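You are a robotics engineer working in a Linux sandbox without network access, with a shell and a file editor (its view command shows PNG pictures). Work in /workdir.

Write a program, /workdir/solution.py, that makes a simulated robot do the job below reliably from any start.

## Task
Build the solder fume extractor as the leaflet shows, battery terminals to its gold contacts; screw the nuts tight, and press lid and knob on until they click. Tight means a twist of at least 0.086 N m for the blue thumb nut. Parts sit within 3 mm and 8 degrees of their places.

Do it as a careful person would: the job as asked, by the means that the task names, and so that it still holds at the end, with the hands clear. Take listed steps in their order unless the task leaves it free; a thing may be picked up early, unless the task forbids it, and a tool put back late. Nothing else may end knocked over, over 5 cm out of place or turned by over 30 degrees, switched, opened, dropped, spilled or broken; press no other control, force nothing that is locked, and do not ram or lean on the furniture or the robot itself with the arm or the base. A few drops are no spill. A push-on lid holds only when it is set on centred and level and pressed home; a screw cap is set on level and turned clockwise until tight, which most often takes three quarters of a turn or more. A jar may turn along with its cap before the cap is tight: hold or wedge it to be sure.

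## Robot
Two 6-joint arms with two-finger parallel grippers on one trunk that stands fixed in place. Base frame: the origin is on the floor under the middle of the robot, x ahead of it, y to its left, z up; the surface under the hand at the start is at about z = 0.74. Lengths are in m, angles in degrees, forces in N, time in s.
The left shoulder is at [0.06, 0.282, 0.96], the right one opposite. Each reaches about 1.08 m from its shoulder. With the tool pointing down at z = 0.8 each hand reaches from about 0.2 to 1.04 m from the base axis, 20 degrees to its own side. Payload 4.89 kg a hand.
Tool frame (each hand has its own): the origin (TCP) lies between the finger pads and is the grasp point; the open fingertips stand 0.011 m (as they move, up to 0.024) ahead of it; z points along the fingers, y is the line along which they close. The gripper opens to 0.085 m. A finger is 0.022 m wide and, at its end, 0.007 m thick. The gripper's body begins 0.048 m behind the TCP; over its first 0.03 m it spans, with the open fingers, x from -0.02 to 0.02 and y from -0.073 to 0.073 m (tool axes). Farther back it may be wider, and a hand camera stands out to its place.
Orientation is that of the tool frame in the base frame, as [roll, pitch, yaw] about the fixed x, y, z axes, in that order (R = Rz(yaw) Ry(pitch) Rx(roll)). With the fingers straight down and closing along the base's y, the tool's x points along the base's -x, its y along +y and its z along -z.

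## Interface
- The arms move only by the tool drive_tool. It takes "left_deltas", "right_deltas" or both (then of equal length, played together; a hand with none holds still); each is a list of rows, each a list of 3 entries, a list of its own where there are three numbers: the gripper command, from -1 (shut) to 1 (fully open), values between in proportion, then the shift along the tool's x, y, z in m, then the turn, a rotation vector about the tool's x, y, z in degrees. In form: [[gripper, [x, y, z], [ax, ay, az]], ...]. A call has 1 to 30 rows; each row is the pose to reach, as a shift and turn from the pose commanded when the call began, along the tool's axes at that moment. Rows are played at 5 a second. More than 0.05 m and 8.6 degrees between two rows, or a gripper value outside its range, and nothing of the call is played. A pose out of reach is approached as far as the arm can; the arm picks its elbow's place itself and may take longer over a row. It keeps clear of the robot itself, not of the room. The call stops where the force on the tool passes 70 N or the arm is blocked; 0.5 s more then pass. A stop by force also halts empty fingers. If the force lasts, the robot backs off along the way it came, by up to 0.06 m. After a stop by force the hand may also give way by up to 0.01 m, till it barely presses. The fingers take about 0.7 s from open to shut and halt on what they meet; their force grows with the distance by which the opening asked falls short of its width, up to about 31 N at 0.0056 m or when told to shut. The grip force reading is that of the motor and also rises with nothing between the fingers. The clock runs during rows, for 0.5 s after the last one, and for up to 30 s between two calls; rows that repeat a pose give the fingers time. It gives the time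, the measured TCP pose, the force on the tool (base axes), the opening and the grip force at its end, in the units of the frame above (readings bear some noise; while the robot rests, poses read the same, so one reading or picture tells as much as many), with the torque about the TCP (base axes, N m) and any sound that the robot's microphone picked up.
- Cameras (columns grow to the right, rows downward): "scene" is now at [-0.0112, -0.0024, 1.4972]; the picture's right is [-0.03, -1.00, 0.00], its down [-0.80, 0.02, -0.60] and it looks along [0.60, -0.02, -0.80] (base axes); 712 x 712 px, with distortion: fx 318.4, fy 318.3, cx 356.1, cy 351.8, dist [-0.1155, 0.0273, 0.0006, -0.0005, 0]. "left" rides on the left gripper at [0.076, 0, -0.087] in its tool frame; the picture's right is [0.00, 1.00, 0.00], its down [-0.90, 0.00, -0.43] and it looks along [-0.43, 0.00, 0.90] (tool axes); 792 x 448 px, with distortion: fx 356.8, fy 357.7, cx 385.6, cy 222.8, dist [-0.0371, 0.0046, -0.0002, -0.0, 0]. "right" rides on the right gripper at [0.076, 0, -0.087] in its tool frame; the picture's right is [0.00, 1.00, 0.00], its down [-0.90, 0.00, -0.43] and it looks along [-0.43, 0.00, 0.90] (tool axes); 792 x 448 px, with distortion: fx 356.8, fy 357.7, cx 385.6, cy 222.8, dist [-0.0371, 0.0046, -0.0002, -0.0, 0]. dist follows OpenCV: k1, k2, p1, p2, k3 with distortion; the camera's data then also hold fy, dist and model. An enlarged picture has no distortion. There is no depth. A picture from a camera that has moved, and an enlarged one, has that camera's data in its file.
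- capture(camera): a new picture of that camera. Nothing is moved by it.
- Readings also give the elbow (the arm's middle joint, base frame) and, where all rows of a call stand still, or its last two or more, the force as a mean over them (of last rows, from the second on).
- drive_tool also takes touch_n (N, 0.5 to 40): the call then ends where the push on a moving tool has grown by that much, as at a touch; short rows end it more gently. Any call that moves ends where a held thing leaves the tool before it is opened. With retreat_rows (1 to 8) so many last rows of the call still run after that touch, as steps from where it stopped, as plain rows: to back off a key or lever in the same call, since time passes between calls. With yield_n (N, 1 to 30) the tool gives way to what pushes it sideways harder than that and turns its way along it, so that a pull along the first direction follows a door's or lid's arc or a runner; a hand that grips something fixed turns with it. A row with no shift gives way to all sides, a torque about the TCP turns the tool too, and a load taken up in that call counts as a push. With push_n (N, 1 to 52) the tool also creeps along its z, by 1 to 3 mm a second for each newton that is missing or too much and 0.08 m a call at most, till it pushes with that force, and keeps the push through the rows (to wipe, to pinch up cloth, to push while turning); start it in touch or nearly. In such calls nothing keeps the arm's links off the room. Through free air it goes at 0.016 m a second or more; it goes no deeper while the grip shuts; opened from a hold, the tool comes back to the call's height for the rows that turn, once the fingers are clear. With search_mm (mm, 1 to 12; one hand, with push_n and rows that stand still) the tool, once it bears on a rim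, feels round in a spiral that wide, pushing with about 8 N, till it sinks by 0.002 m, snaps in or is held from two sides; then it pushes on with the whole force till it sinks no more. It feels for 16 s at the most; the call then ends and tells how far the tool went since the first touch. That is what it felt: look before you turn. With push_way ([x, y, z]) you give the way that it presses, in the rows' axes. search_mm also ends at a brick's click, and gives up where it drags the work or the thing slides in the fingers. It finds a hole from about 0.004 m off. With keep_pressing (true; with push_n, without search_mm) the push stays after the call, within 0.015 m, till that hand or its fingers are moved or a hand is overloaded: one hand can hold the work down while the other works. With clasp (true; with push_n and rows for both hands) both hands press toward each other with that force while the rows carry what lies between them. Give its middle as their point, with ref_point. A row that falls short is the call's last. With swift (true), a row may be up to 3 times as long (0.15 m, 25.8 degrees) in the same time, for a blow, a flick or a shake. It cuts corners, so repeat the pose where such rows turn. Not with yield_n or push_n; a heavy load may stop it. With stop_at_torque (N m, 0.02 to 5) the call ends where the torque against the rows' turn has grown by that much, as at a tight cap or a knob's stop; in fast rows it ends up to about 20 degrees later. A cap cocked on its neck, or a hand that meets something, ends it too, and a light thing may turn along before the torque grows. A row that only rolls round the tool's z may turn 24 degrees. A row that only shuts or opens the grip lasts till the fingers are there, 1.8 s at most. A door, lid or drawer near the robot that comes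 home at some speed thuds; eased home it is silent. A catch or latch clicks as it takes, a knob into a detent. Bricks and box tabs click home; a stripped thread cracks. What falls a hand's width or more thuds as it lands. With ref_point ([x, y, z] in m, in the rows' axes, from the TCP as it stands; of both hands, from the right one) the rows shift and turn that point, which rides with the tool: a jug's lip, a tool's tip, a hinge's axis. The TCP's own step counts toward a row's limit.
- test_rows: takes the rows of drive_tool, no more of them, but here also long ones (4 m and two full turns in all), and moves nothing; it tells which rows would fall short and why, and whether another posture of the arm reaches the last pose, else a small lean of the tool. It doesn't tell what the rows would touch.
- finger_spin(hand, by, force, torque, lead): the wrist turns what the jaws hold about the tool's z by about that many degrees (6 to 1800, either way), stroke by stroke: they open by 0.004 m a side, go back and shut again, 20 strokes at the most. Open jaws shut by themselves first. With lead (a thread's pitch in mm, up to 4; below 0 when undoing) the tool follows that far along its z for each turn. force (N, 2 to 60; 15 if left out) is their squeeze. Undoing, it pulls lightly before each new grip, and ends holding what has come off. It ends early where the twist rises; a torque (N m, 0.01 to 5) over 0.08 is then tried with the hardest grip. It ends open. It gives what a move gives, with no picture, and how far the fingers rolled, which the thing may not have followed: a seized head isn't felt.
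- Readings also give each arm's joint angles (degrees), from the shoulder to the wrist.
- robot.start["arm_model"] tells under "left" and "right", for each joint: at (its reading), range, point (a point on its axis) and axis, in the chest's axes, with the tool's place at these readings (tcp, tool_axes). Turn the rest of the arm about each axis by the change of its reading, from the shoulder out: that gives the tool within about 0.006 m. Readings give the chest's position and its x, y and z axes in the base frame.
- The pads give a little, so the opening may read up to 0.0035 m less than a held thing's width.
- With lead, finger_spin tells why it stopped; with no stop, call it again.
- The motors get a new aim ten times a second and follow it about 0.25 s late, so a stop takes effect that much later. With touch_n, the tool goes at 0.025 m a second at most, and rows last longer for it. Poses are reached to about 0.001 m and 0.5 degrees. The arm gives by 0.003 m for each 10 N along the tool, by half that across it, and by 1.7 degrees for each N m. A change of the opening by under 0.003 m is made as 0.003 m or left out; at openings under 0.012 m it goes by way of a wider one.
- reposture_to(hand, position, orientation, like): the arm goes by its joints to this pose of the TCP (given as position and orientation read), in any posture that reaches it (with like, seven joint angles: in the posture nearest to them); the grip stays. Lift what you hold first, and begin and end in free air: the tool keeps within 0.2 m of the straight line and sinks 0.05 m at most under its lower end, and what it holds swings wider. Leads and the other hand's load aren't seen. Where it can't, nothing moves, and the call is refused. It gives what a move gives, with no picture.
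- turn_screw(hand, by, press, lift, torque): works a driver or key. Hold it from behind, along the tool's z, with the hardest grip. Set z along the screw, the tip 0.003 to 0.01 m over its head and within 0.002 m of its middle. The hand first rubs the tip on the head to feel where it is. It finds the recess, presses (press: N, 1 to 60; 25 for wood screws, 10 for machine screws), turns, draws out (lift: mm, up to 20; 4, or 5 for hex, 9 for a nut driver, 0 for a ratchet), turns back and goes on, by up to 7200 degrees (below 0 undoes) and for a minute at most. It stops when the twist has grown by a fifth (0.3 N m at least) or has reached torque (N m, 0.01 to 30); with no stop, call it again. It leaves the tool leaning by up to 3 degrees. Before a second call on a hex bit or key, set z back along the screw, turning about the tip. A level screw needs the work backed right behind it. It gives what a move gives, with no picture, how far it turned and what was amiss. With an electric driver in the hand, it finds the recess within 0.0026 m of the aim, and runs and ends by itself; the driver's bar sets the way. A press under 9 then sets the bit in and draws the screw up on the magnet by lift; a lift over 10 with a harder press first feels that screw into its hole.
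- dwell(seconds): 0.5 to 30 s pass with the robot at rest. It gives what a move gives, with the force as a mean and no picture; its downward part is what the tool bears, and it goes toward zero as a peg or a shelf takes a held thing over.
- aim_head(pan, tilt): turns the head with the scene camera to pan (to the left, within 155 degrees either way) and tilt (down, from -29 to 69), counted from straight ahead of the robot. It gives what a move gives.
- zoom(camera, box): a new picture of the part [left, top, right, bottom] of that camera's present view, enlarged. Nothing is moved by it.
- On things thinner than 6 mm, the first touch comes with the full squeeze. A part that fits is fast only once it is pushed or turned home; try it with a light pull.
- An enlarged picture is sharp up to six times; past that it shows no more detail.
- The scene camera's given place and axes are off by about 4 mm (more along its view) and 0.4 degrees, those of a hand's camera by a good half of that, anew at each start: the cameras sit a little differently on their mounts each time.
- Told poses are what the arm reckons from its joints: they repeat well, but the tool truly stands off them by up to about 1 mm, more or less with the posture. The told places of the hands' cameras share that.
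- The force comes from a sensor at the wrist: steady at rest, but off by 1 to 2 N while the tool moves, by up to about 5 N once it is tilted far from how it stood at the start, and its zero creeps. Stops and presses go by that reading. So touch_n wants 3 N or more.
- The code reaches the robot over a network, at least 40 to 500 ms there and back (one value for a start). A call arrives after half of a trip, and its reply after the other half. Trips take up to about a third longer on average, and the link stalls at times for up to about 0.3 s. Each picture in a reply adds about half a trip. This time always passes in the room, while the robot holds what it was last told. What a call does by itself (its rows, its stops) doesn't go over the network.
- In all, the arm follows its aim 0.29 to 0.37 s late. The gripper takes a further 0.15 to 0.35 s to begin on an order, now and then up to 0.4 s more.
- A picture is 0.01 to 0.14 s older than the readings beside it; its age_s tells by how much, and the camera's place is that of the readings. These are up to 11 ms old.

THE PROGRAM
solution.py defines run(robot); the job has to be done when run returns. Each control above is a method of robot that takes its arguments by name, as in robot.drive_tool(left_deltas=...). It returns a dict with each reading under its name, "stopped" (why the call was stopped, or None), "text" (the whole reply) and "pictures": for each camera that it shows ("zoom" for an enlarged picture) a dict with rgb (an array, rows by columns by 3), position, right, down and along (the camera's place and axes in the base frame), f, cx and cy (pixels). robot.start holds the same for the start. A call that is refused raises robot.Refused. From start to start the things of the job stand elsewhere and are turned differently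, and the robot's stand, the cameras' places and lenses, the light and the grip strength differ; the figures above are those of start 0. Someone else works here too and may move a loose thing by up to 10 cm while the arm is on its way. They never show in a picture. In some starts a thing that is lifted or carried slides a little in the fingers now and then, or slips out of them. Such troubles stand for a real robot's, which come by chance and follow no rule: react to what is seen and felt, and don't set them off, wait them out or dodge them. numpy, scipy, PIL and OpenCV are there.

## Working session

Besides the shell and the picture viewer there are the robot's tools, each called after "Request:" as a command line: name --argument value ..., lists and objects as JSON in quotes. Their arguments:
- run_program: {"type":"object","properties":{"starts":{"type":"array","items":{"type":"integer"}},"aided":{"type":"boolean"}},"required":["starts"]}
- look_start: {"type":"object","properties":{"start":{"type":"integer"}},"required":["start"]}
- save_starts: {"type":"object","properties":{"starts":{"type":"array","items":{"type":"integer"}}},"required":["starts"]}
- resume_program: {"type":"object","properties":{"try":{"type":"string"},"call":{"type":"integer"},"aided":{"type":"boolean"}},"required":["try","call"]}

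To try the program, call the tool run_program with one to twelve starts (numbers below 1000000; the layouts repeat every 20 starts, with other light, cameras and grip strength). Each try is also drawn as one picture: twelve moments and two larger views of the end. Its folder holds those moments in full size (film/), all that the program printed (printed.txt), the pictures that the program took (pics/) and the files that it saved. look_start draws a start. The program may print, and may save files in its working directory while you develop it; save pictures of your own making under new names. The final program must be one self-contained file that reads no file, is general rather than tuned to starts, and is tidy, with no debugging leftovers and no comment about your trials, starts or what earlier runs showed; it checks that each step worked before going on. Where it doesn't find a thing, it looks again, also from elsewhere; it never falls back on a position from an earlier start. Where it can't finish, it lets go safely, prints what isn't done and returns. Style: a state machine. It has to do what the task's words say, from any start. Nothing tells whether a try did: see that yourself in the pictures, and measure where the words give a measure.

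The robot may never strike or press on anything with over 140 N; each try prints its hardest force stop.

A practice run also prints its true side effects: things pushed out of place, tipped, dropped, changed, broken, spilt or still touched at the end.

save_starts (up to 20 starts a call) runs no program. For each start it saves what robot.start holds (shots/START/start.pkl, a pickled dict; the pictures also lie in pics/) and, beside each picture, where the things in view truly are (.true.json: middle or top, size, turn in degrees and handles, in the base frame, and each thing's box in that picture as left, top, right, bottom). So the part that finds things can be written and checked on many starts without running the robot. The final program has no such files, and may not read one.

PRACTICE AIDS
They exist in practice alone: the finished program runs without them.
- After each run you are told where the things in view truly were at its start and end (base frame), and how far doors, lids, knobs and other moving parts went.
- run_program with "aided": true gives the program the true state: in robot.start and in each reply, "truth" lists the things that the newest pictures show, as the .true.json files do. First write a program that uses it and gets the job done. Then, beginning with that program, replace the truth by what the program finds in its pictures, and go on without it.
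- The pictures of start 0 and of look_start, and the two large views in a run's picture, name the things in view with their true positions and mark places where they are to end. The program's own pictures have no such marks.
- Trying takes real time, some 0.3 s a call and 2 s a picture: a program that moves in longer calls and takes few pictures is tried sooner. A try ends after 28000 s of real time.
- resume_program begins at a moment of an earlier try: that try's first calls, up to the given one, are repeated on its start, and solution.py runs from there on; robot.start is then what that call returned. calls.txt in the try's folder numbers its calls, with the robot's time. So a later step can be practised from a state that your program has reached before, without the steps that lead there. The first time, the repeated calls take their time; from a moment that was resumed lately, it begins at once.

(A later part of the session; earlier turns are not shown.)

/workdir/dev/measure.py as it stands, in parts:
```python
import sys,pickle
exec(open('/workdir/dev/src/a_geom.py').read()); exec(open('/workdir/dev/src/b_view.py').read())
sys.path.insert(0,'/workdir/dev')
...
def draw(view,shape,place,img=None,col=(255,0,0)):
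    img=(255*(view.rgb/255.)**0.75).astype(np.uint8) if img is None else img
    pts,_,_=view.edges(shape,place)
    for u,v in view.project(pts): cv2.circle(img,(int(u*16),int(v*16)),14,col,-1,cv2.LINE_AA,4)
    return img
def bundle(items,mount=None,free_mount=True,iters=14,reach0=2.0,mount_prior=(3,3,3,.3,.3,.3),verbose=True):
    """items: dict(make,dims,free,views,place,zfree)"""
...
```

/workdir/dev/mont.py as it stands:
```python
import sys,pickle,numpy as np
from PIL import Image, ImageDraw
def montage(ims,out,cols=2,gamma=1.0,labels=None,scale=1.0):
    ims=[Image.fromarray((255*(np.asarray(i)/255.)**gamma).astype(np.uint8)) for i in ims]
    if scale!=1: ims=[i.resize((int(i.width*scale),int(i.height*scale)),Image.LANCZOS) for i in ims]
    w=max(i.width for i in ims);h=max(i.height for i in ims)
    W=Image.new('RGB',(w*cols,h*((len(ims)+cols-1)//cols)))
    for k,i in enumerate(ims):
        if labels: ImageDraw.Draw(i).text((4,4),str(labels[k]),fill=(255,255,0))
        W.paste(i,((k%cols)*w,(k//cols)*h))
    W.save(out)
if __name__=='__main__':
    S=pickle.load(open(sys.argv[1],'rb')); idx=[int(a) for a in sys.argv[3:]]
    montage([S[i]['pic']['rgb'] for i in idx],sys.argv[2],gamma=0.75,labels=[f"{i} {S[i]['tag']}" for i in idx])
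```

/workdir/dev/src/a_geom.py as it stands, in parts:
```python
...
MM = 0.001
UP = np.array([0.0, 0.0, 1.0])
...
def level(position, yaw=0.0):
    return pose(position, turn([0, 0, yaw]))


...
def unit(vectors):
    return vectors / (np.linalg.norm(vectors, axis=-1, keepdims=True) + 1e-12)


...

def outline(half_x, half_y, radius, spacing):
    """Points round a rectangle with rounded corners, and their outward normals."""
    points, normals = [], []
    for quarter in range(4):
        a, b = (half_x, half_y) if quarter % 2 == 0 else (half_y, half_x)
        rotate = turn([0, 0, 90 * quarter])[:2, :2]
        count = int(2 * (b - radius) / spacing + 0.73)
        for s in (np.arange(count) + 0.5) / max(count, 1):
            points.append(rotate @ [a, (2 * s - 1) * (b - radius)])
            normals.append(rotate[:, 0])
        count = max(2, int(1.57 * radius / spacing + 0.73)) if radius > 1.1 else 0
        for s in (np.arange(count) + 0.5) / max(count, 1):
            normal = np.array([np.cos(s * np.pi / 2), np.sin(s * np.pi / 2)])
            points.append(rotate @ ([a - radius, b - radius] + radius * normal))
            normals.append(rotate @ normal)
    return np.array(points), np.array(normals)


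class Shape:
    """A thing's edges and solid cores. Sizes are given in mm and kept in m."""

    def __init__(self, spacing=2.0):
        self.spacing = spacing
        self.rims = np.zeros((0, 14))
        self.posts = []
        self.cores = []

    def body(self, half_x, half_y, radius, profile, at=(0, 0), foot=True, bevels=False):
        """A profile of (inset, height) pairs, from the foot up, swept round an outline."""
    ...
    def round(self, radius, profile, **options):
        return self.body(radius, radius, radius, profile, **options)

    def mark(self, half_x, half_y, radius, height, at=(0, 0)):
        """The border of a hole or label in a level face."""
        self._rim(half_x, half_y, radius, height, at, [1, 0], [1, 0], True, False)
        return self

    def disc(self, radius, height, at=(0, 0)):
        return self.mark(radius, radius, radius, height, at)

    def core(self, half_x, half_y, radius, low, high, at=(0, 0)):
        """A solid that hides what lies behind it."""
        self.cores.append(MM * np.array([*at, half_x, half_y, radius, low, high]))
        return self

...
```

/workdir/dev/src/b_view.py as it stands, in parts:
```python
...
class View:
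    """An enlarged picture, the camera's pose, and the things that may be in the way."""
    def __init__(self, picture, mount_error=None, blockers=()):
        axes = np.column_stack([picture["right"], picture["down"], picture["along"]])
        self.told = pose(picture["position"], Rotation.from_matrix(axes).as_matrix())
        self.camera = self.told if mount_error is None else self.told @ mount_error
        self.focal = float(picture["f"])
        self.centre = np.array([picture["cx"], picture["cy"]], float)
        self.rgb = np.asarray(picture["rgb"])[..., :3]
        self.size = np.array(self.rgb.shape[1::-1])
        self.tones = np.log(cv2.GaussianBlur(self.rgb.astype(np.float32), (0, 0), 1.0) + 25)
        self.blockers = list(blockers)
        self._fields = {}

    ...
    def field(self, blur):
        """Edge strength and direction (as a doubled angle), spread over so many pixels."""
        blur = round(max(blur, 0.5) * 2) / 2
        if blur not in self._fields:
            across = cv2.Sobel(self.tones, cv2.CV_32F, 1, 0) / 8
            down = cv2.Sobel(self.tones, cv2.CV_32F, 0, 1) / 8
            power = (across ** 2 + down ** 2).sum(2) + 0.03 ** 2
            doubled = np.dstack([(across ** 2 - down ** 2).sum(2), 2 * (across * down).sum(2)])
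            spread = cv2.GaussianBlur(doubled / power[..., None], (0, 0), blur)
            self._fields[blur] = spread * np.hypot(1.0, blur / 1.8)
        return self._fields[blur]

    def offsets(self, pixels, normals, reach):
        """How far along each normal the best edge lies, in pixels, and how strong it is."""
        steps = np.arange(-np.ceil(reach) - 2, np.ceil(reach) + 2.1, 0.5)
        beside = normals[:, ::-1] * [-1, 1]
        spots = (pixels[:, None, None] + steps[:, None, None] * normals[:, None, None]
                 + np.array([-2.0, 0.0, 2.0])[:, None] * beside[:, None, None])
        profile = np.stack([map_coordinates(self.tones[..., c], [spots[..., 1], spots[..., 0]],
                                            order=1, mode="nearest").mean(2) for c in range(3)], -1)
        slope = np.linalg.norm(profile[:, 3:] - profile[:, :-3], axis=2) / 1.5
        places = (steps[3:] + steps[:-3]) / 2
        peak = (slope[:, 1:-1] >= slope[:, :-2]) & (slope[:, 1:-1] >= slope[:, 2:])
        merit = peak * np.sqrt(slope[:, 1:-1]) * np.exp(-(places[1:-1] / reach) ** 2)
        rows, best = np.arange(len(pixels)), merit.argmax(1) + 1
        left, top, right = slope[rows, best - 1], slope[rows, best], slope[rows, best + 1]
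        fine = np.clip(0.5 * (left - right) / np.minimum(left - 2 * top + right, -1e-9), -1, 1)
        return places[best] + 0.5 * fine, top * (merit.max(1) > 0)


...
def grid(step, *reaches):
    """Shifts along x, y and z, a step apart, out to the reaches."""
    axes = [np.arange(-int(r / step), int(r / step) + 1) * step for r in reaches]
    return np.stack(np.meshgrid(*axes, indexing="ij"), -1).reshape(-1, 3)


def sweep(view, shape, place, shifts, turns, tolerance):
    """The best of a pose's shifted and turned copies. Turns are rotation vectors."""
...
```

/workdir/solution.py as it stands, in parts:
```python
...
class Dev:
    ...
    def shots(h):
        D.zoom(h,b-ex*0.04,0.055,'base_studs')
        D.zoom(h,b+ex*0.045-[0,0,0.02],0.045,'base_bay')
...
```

View /workdir/dev/v/a.png

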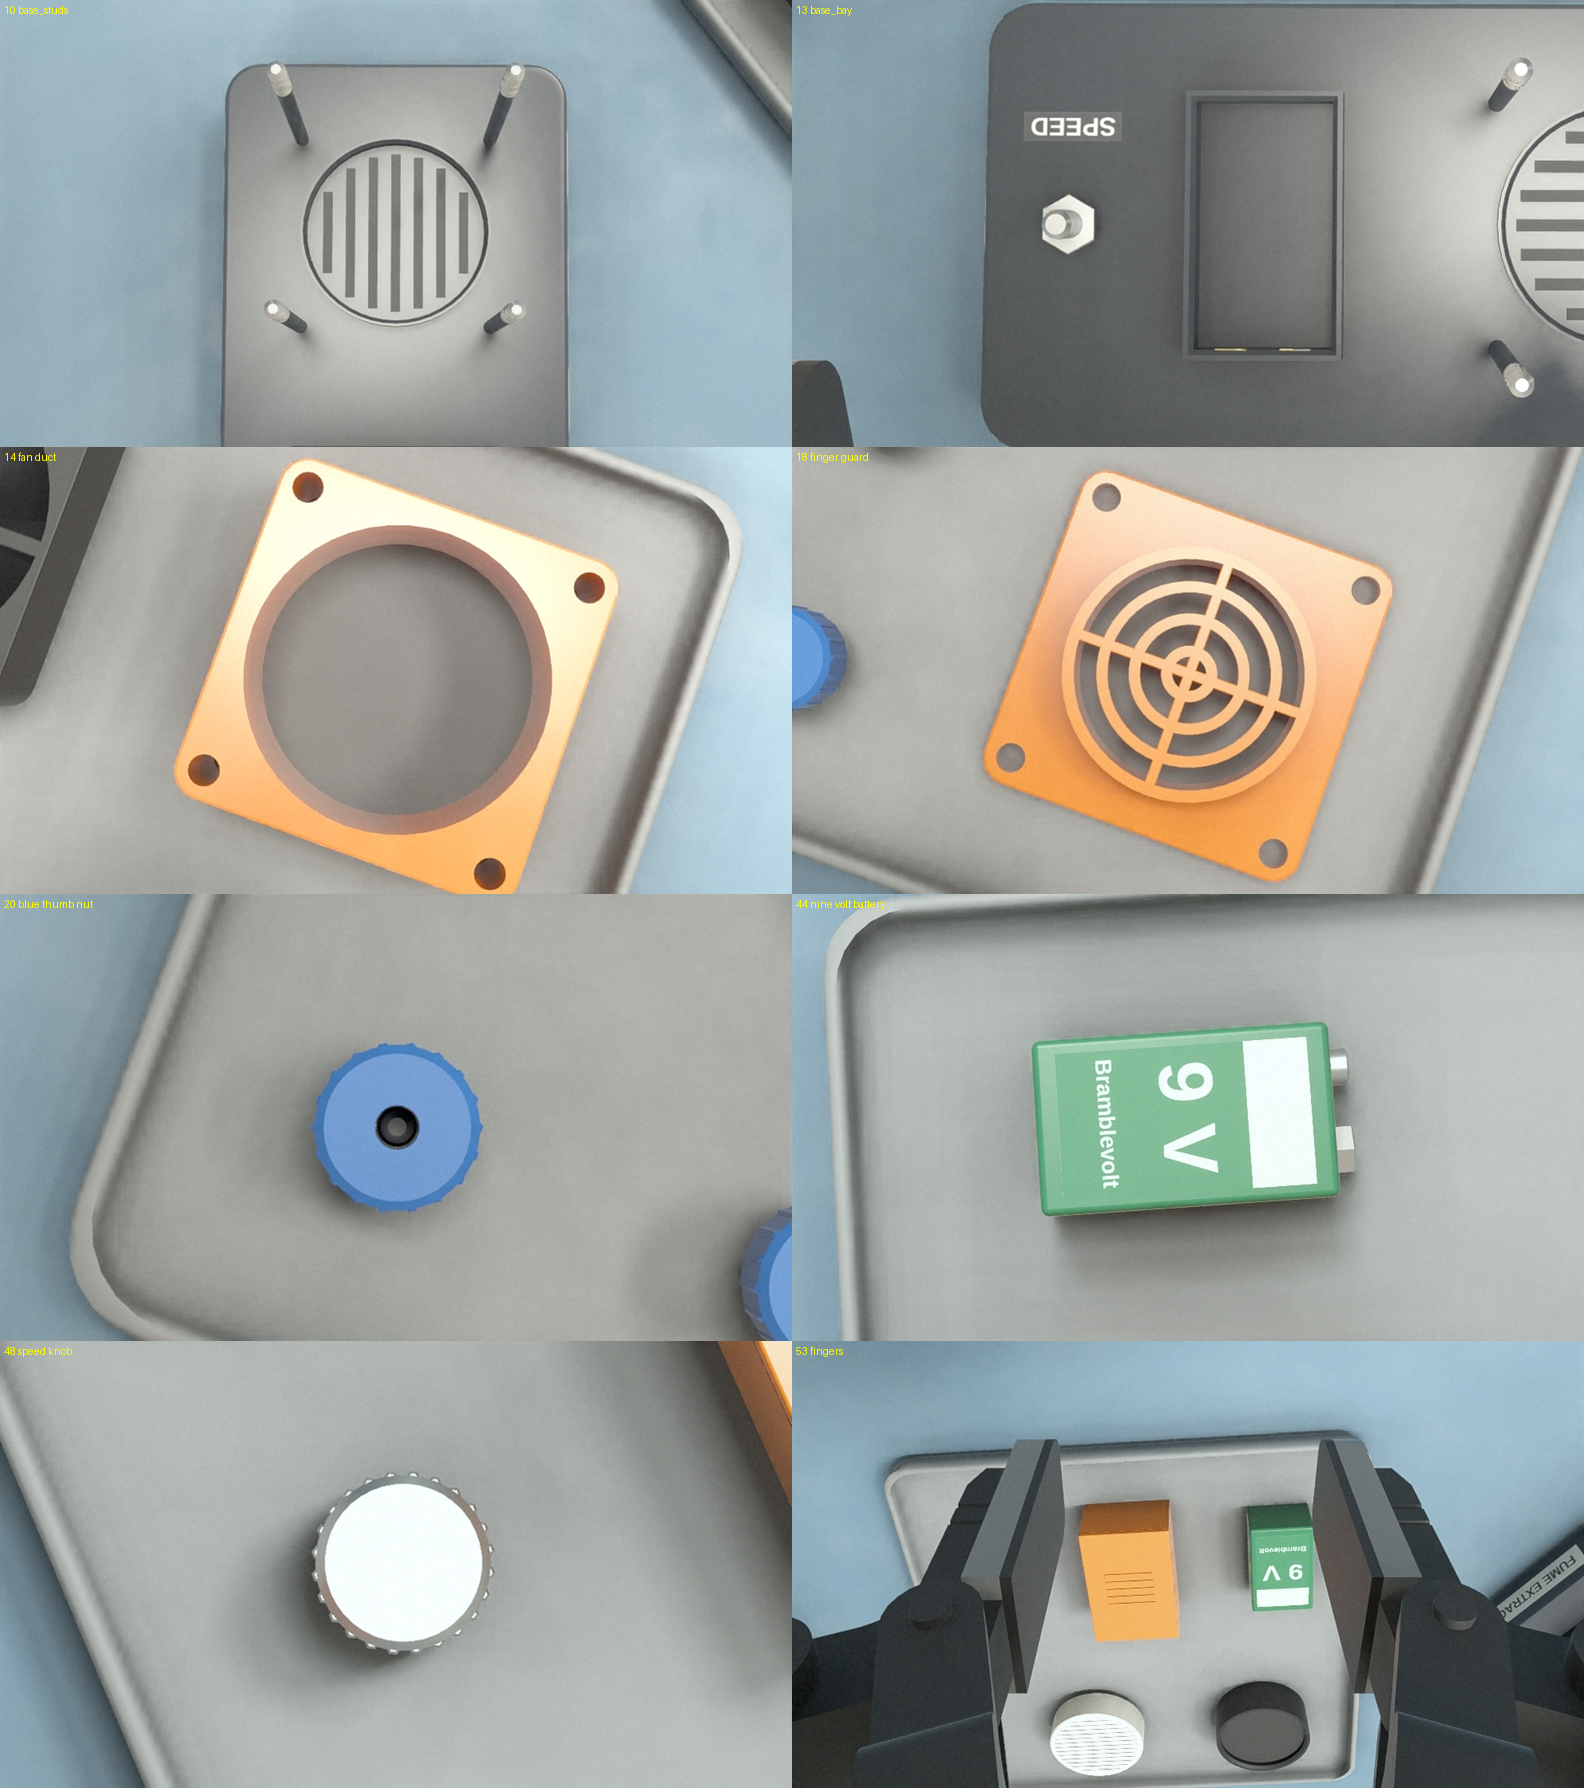

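```bash
cd /workdir; python3 - <<'EOF'
import re
s=open('dev/src/a_geom.py').read()
old=s[s.index('def outline('):s.index('class Shape:')]
new='''def outline(half_x, half_y, radius, spacing):
    """Points round a rectangle with rounded corners, and their outward normals."""
    def shares(count):
        return (np.arange(count) + 0.5) / max(count, 1)

    points, normals = [], []
    for quarter in range(4):
        a, b = (half_x, half_y) if quarter % 2 == 0 else (half_y, half_x)
        side = a + 1j * (b - radius) * (2 * shares(int(2 * (b - radius) / spacing + 0.73)) - 1)
        bends = max(2, int(1.57 * radius / spacing + 0.73)) if radius > 0.7 else 0
        bend = np.exp(0.5j * np.pi * shares(bends))
        points += [1j ** quarter * side, 1j ** quarter * (a - radius + 1j * (b - radius) + radius * bend)]
        normals += [1j ** quarter * np.ones(len(side)), 1j ** quarter * bend]
    return [np.column_stack([z.real, z.imag]) for z in map(np.concatenate, (points, normals))]


'''
s=s.replace(old,new)
s=s.replace('''    def core(self, half_x''','''    def line(self, start, end, height):
        """A straight border in a level face."""
        start, end = np.array(start, float), np.array(end, float)
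        count = int(np.linalg.norm(end - start) / self.spacing + 0.73)
        rest = [height * MM, *unit(end - start), 0, *UP, *UP, True, False]
        rim = [[*(start + (end - start) * (k + 0.5) / count) * MM, *rest] for k in range(count)]
        self.rims = np.vstack([self.rims, rim])
        return self

    def core(self, half_x''')
open('dev/src/a_geom.py','w').write(s)
EOF
cat > dev/m1.py <<'EOF'
exec(open('/workdir/dev/measure.py').read())
S=pickle.load(open('runs/003_start0/shots.pkl','rb'))+pickle.load(open('runs/005_start0/shots.pkl','rb'))
def base(hx,hy,r,top,sx,sp,sr,tip,ri,bx,bhx,bhy,bw,bh,kx,kr,kh,bev,thr,hexr,hexz,sw,spitch,tr,tb,sz,ktr):
    s=Shape(2.0)
    s.body(hx,hy,r,[(0,0),(0,top-bev),(0.134*bev,top-0.5*bev),(0.5*bev,top-0.134*bev),(bev,top)],foot=False).core(hx,hy,r,0,top-bev)
    s.posts=[]
    s.core(25.5,25.5,25.5,top-3,top-1,at=(sx,0))
    for k in range(-3,4):
        L=(21,20,17.5,11)[abs(k)]-2
        for e in(-1,1): s.line((sx-L,k*spitch+e*sw),(sx+L,k*spitch+e*sw),sz)
    s.body(bhx,bhy,0,[(0,top),(0,bh),(bw,bh)],at=(bx,0),foot=False)
    s.rims=s.rims[:-len(outline(bhx-bw,bhy-bw,0,2)[0])]
    for sg in (-1,1):
        s.core(bw/2,bhy,0,top,bh,at=(bx+sg*(bhx-bw/2),0)).core(bhx,bw/2,0,top,bh,at=(bx,sg*(bhy-bw/2)))
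    s.spacing=0.8
    for i in (-1,1):
        for j in (-1,1):
            s.round(sr,[(0,thr),(0,tip-tb),(sr-tr,tip)],at=(sx+i*sp,j*sp),foot=False,bevels=False).core(sr,sr,sr,top,tip-tb,at=(sx+i*sp,j*sp))
            s.disc(tr,tip,at=(sx+i*sp,j*sp))
    s.round(kr,[(0,top+6),(0,kh-1),(kr-ktr,kh)],at=(kx,0),foot=False).core(kr,kr,kr,top,kh-1,at=(kx,0)).disc(ktr,kh,at=(kx,0))
    c=[(kx+hexr*np.sin(a),hexr*np.cos(a)) for a in np.arange(7)*np.pi/3]
    for a,b in zip(c,c[1:]): s.line(a,b,hexz)
    return s
dims=dict(hx=88,hy=46,r=10,top=22,sx=-42,sp=25,sr=2.05,tip=94,ri=23.6,bx=30,bhx=15.8,bhy=26.9,bw=2,bh=30,kx=70,kr=3,kh=36.5,bev=1.5,thr=85,hexr=6,hexz=24.5,sw=1.2,spitch=6,tr=1.2,tb=1.2,sz=22.2,ktr=2.1)
for hand in ('left','right'):
    V=[View(s['pic']) for s in S if s['tag'] in('base_studs','base_bay') and s['hand']==hand]
    I=dict(make=base,dims=dims,free=[],views=V,place=level([0.57,-0.04,0.74],-37))
    m=bundle([I],iters=8,reach0=3)
    I['free']=[k for k in dims if k not in('thr','tip','ri','bw','top')]
    m=bundle([I],m,iters=8,reach0=1.0)
    sh=base(**dims)
    if hand=='left': montage([draw(V[i],sh,I['place']) for i in (2,7,14,15,20,23)],'dev/v/a.png')
    pickle.dump(m,open(f'dev/mount0{hand}.pkl','wb'))
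EOF
time python3 dev/m1.py
```

```text
mount [-0.65 -0.3   1.85] [0.095 0.17  0.041]
base [570.56 -41.24 740.  ] -37.14 {'hx': 88.0, 'hy': 46.0, 'r': 10.0, 'top': 22.0, 'sx': -42.0, 'sp': 25.0, 'sr': 2.05, 'tip': 94.0, 'ri': 23.6, 'bx': 30.0, 'bhx': 15.8, 'bhy': 26.9, 'bw': 2.0, 'bh': 30.0, 'kx': 70.0, 'kr': 3.0, 'kh': 36.5, 'bev': 1.5, 'thr': 85.0, 'hexr': 6.0, 'hexz': 24.5, 'sw': 1.2, 'spitch': 6.0, 'tr': 1.2, 'tb': 1.2, 'sz': 22.2, 'ktr': 2.1} [0.92, 0.93, 0.9, 0.94, 0.95, 0.94, 0.95, 0.98, 0.96, 0.92, 0.92, 0.9, 0.84, 0.93, 0.95, 0.93, 0.95, 0.93, 0.94, 0.93, 0.95, 0.98, 0.44, 0.48]
mount [-0.75 -0.46  2.71] [0.122 0.192 0.017]
base [570.48 -41.16 740.  ] -37.1 {'hx': 87.79, 'hy': 45.74, 'r': 9.78, 'top': 22.0, 'sx': -41.92, 'sp': 24.98, 'sr': 2.07, 'tip': 94.0, 'ri': 23.6, 'bx': 30.05, 'bhx': 15.77, 'bhy': 26.84, 'bw': 2.0, 'bh': 29.41, 'kx': 70.04, 'kr': 2.86, 'kh': 35.57, 'bev': 2.05, 'thr': 85.0, 'hexr': 6.15, 'hexz': 23.68, 'sw': 1.21, 'spitch': 6.0, 'tr': 0.99, 'tb': 1.43, 'sz': 21.37, 'ktr': 2.03} [0.97, 0.99, 0.98, 0.98, 0.95, 0.98, 0.95, 0.98, 0.98, 0.92, 0.97, 0.97, 0.96, 0.99, 0.95, 0.97, 0.98, 0.99, 0.97, 0.96, 0.99, 1.0, 0.96, 0.93]
mount [-1.7  -1.22  2.87] [-0.177  0.276 -0.021]
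base [569.49 -39.61 740.  ] -37.13 {'hx': 87.79, 'hy': 45.74, 'r': 9.78, 'top': 22.0, 'sx': -41.92, 'sp': 24.98, 'sr': 2.07, 'tip': 94.0, 'ri': 23.6, 'bx': 30.05, 'bhx': 15.77, 'bhy': 26.84, 'bw': 2.0, 'bh': 29.41, 'kx': 70.04, 'kr': 2.86, 'kh': 35.57, 'bev': 2.05, 'thr': 85.0, 'hexr': 6.15, 'hexz': 23.68, 'sw': 1.21, 'spitch': 6.0, 'tr': 0.99, 'tb': 1.43, 'sz': 21.37, 'ktr': 2.03} [0.98, 0.97, 0.98, 0.94, 0.97, 0.96, 0.97, 0.99, 0.83, 0.94, 0.78, 0.76, 0.35, 0.54]
mount [-1.81 -1.22  2.7 ] [-0.189  0.29  -0.021]
base [569.44 -39.59 740.  ] -37.13 {'hx': 87.94, 'hy': 45.77, 'r': 9.8, 'top': 22.0, 'sx': -41.84, 'sp': 25.0, 'sr': 2.09, 'tip': 94.0, 'ri': 23.6, 'bx': 30.12, 'bhx': 15.75, 'bhy': 26.88, 'bw': 2.0, 'bh': 29.63, 'kx': 70.15, 'kr': 2.85, 'kh': 35.82, 'bev': 1.82, 'thr': 85.0, 'hexr': 6.19, 'hexz': 23.78, 'sw': 1.22, 'spitch': 6.01, 'tr': 1.0, 'tb': 1.19, 'sz': 21.6, 'ktr': 2.07} [0.98, 0.98, 0.98, 0.98, 0.98, 0.97, 0.97, 0.99, 0.82, 0.93, 0.78, 0.75, 0.36, 0.55]
real	1m1.511s
user	1m0.960s
sys	0m0.378s
```

```bash
cd /workdir; python3 - <<'EOF'
s=open('dev/src/b_view.py').read()
s=s.replace("self.tones = np.log(cv2.GaussianBlur(self.rgb.astype(np.float32), (0, 0), 1.0) + 25)","self.tones = cv2.GaussianBlur(self.rgb.astype(np.float32), (0, 0), 1.0) + 25")
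s=s.replace("""            across = cv2.Sobel(self.tones, cv2.CV_32F, 1, 0) / 8
            down = cv2.Sobel(self.tones, cv2.CV_32F, 0, 1) / 8
""","""            across = cv2.Sobel(np.log(self.tones), cv2.CV_32F, 1, 0) / 8
            down = cv2.Sobel(np.log(self.tones), cv2.CV_32F, 0, 1) / 8
""")
s=s.replace("""        slope = np.linalg.norm(profile[:, 3:] - profile[:, :-3], axis=2) / 1.5
""","""        profile /= profile.mean(1, keepdims=True)
        slope = np.linalg.norm(profile[:, 3:] - profile[:, :-3], axis=2) / 1.5
""")
open('dev/src/b_view.py','w').write(s)
s=open('dev/m1.py').read()
s=s.replace("'bw','top')]","'bw','top','sz')]").replace("sz=22.2","sz=22.0").replace("('thr','tip',","('thr',")
open('dev/m1.py','w').write(s)
EOF
python3 dev/m1.py | grep -v "^mount" | sed -n '2p;4p'
cat > dev/m2.py <<'EOF'
exec(open('/workdir/dev/measure.py').read())
S=pickle.load(open('runs/003_start0/shots.pkl','rb'))+pickle.load(open('runs/005_start0/shots.pkl','rb'))
C=[(i*25,j*25) for i in(-1,1) for j in(-1,1)]
def duct(h,r,bev,bore,hole,H,lo):
    s=Shape(1.5).body(h,h,r,[(0,lo),(0,H-bev),(bev,H)]).core(h,h,r,0,H-bev).disc(bore,H)
    s.spacing=0.8
    for c in C: s.disc(hole,H,c)
    return s
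def fan(h,r,bev,bore,hole,H,hub,hz,lo,sp):
    s=Shape(1.5).body(h,h,r,[(0,lo),(0,H-bev),(bev,H)]).core(h,h,r,0,H-bev).disc(bore,H).disc(hub,hz)
    for e in(-sp,sp):
        for a,b in ((13,25),(-25,-13)): s.line((a,e),(b,e),H).line((e,a),(e,b),H)
    s.spacing=0.8
    for c in C: s.disc(hole,H,c)
    return s
def guard(h,r,bev,P,hole,H,ro,ri,r1,r2,r3,r4,z2):
    s=Shape(1.5).body(h,h,r,[(0,0),(0,P-bev),(bev,P)]).core(h,h,r,0,P-bev).round(ro,[(0,P),(0,H)],foot=False).core(ro,ro,ro,P,H).disc(ri,H)
    for q in(r1,r2,r3,r4): s.disc(q,z2)
    s.spacing=0.8
    for c in C: s.disc(hole,P,c)
    return s
def nut(r,lo,H,bev,hole,bz):
    return Shape(0.8).round(r,[(0,lo),(0,H-bz),(bev,H)],bevels=True).core(r,r,r,lo,H-bz).disc(hole,H)
def carbon(r,H,ri,lo):
    return Shape(1.5).round(r,[(0,lo),(0,H)]).core(r,r,r,0,H).disc(ri,H)
def dust(r,H,bev,lo):
    return Shape(1.5).round(r,[(0,lo),(0,H-bev),(bev,H)]).core(r,r,r,0,H-bev)
def battery(hx,hy,H,bev,lx,ly,lc,lo):
    return Shape(1.2).body(hx,hy,1,[(0,lo),(0,H-bev),(bev,H)],at=(0,-1.5)).core(hx,hy,1,0,H-bev,at=(0,-1.5)).mark(lx,ly,0,H,at=(0,lc))
def lid(hx,hy,H,bev,lo):
    return Shape(1.5).body(hx,hy,0,[(0,lo),(0,H-bev),(bev,H)]).core(hx,hy,0,0,H-bev)
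def knob(r,H,rt,bz,lo):
    return Shape(0.8).round(r,[(0,lo),(0,H-bz),(r-rt,H)]).core(r,r,r,0,H-bz).disc(rt,H)
L=[('fan duct',duct,dict(h=30,r=5,bev=0.4,bore=25,hole=2.6,H=32,lo=0.3),[.547,.239],-90),
('extractor fan',fan,dict(h=30,r=5,bev=0.4,bore=28,hole=2.6,H=25,hub=10.5,hz=25.2,lo=0.3,sp=1.5),[.547,.145],-90),
('finger guard',guard,dict(h=30,r=5,bev=0.4,P=3,hole=2.6,H=13,ro=22,ri=20,r1=16,r2=14,r3=10.5,r4=8.5,z2=13),[.651,.239],-90),
('blue thumb nut',nut,dict(r=8.8,lo=7,H=20,bev=1,hole=2.3,bz=1),[.672,.123],-90),
('carbon filter',carbon,dict(r=23,H=16,ri=21.5,lo=0.2),[.657,-.213],-86),
('dust filter',dust,dict(r=23,H=14.5,bev=0.5,lo=2),[.662,-.295],-86),
('nine volt battery',battery,dict(hx=13,hy=22.5,H=17,bev=0.6,lx=11,ly=5,lc=13,lo=0.5),[.55,-.21],-86),
('battery lid',lid,dict(hx=18,hy=29.5,H=21,bev=0.3,lo=0),[.555,-.274],-86),
('speed knob',knob,dict(r=9.5,H=17,rt=8.3,bz=1.2,lo=0),[.559,-.336],-86)]
ims=[]
for name,make,dims,xy,yaw in L:
    ss=[s for s in S if s['tag']==name]; m=pickle.load(open(f"dev/mount0{ss[0]['hand']}.pkl",'rb'))
    V=[View(s['pic'],m) for s in ss]
    p=sweep(V[0],make(**dims),level([*xy,0.744],yaw),grid(0.0005,0.004,0.004,0.001),[[0,0,0]],0.0005)
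    I=dict(make=make,dims=dims,free=[],views=V,place=p,zs=1e-3,ys=1 if make in(duct,fan,guard,battery,lid) else 1e-9)
    bundle([I],m,False,iters=5,reach0=1.2,verbose=False)
    I['free']=[k for k in dims if k!='H']
    bundle([I],m,False,iters=10,reach0=1.0)
    ims.append(draw(V[1],make(**dims),I['place'])[:,150:650])
montage(ims,'dev/v/a.png',cols=3)
EOF
python3 dev/m2.py | grep -v ^mount
```

```text
base [570.47 -41.16 740.  ] -37.11 {'hx': 87.79, 'hy': 45.73, 'r': 9.74, 'top': 22.0, 'sx': -41.86, 'sp': 24.98, 'sr': 2.05, 'tip': 94.0, 'ri': 23.6, 'bx': 30.06, 'bhx': 15.74, 'bhy': 26.82, 'bw': 2.0, 'bh': 29.71, 'kx': 70.05, 'kr': 2.88, 'kh': 35.76, 'bev': 1.64, 'thr': 85.0, 'hexr': 6.04, 'hexz': 24.05, 'sw': 1.24, 'spitch': 6.0, 'tr': 0.96, 'tb': 1.31, 'sz': 22.0, 'ktr': 1.99} [0.97, 0.99, 0.99, 0.97, 0.96, 0.97, 0.94, 0.98, 0.98, 0.94, 0.98, 0.98, 0.96, 0.98, 0.97, 0.97, 0.98, 0.98, 0.98, 0.96, 0.99, 1.0, 0.88, 0.88]
base [569.42 -39.55 740.  ] -37.11 {'hx': 87.95, 'hy': 45.78, 'r': 9.74, 'top': 22.0, 'sx': -41.97, 'sp': 25.0, 'sr': 2.05, 'tip': 95.03, 'ri': 23.6, 'bx': 30.07, 'bhx': 15.74, 'bhy': 26.86, 'bw': 2.0, 'bh': 30.84, 'kx': 70.15, 'kr': 2.89, 'kh': 36.72, 'bev': 0.38, 'thr': 85.0, 'hexr': 6.07, 'hexz': 24.98, 'sw': 1.24, 'spitch': 6.02, 'tr': 0.96, 'tb': 1.16, 'sz': 22.0, 'ktr': 2.0} [0.97, 0.98, 0.78, 0.99, 0.96, 0.96, 0.97, 0.99, 0.86, 0.98, 0.97, 1.0, 0.98, 1.0]
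duct [547.98 237.99 743.97] -90.03 {'h': 29.85, 'r': 5.38, 'bev': 0.13, 'bore': 25.57, 'hole': 2.57, 'H': 32.0, 'lo': 0.2} [1.0, 1.0, 0.94, 0.96]
fan [547.91 144.18 744.28] -89.99 {'h': 29.88, 'r': 5.2, 'bev': 0.26, 'bore': 28.23, 'hole': 2.57, 'H': 25.0, 'hub': 10.47, 'hz': 24.35, 'lo': 0.43, 'sp': 1.38} [0.99, 0.96, 1.0, 0.99]
guard [651.98 238.05 743.99] -90.01 {'h': 29.86, 'r': 4.99, 'bev': 0.25, 'P': 2.91, 'hole': 2.57, 'H': 13.0, 'ro': 21.97, 'ri': 19.87, 'r1': 16.03, 'r2': 14.07, 'r3': 10.45, 'r4': 8.49, 'z2': 13.01} [1.0, 0.99, 0.85, 0.94]
nut [673.   122.   744.61] -90.0 {'r': 8.85, 'lo': 7.91, 'H': 20.0, 'bev': 1.01, 'hole': 2.31, 'bz': 1.23} [1.0, 0.95, 1.0, 0.96]
carbon [ 656.85 -214.16  744.39] -86.0 {'r': 23.01, 'H': 16.0, 'ri': 21.46, 'lo': -0.39} [0.71, 0.69, 0.68, 0.64, 0.72]
dust [ 662.15 -294.26  745.37] -86.0 {'r': 23.06, 'H': 14.5, 'bev': 0.89, 'lo': 2.41} [0.98, 0.99, 1.0, 1.0, 1.0]
battery [ 550.18 -209.6   744.83] -86.13 {'hx': 12.92, 'hy': 22.53, 'H': 17.0, 'bev': 1.07, 'lx': 11.05, 'ly': 4.82, 'lc': 12.75, 'lo': -0.59} [0.98, 0.85, 0.94, 0.93, 1.0, 0.99]
lid [ 554.54 -273.27  744.6 ] -86.15 {'hx': 18.19, 'hy': 29.36, 'H': 21.0, 'bev': 0.25, 'lo': -0.01} [0.97, 1.0, 0.98, 1.0, 0.96]
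knob [ 558.64 -335.2   744.76] -86.0 {'r': 9.48, 'H': 17.0, 'rt': 8.43, 'bz': 2.08, 'lo': -1.1} [0.92, 0.99, 0.66, 0.93, 1.0]
```

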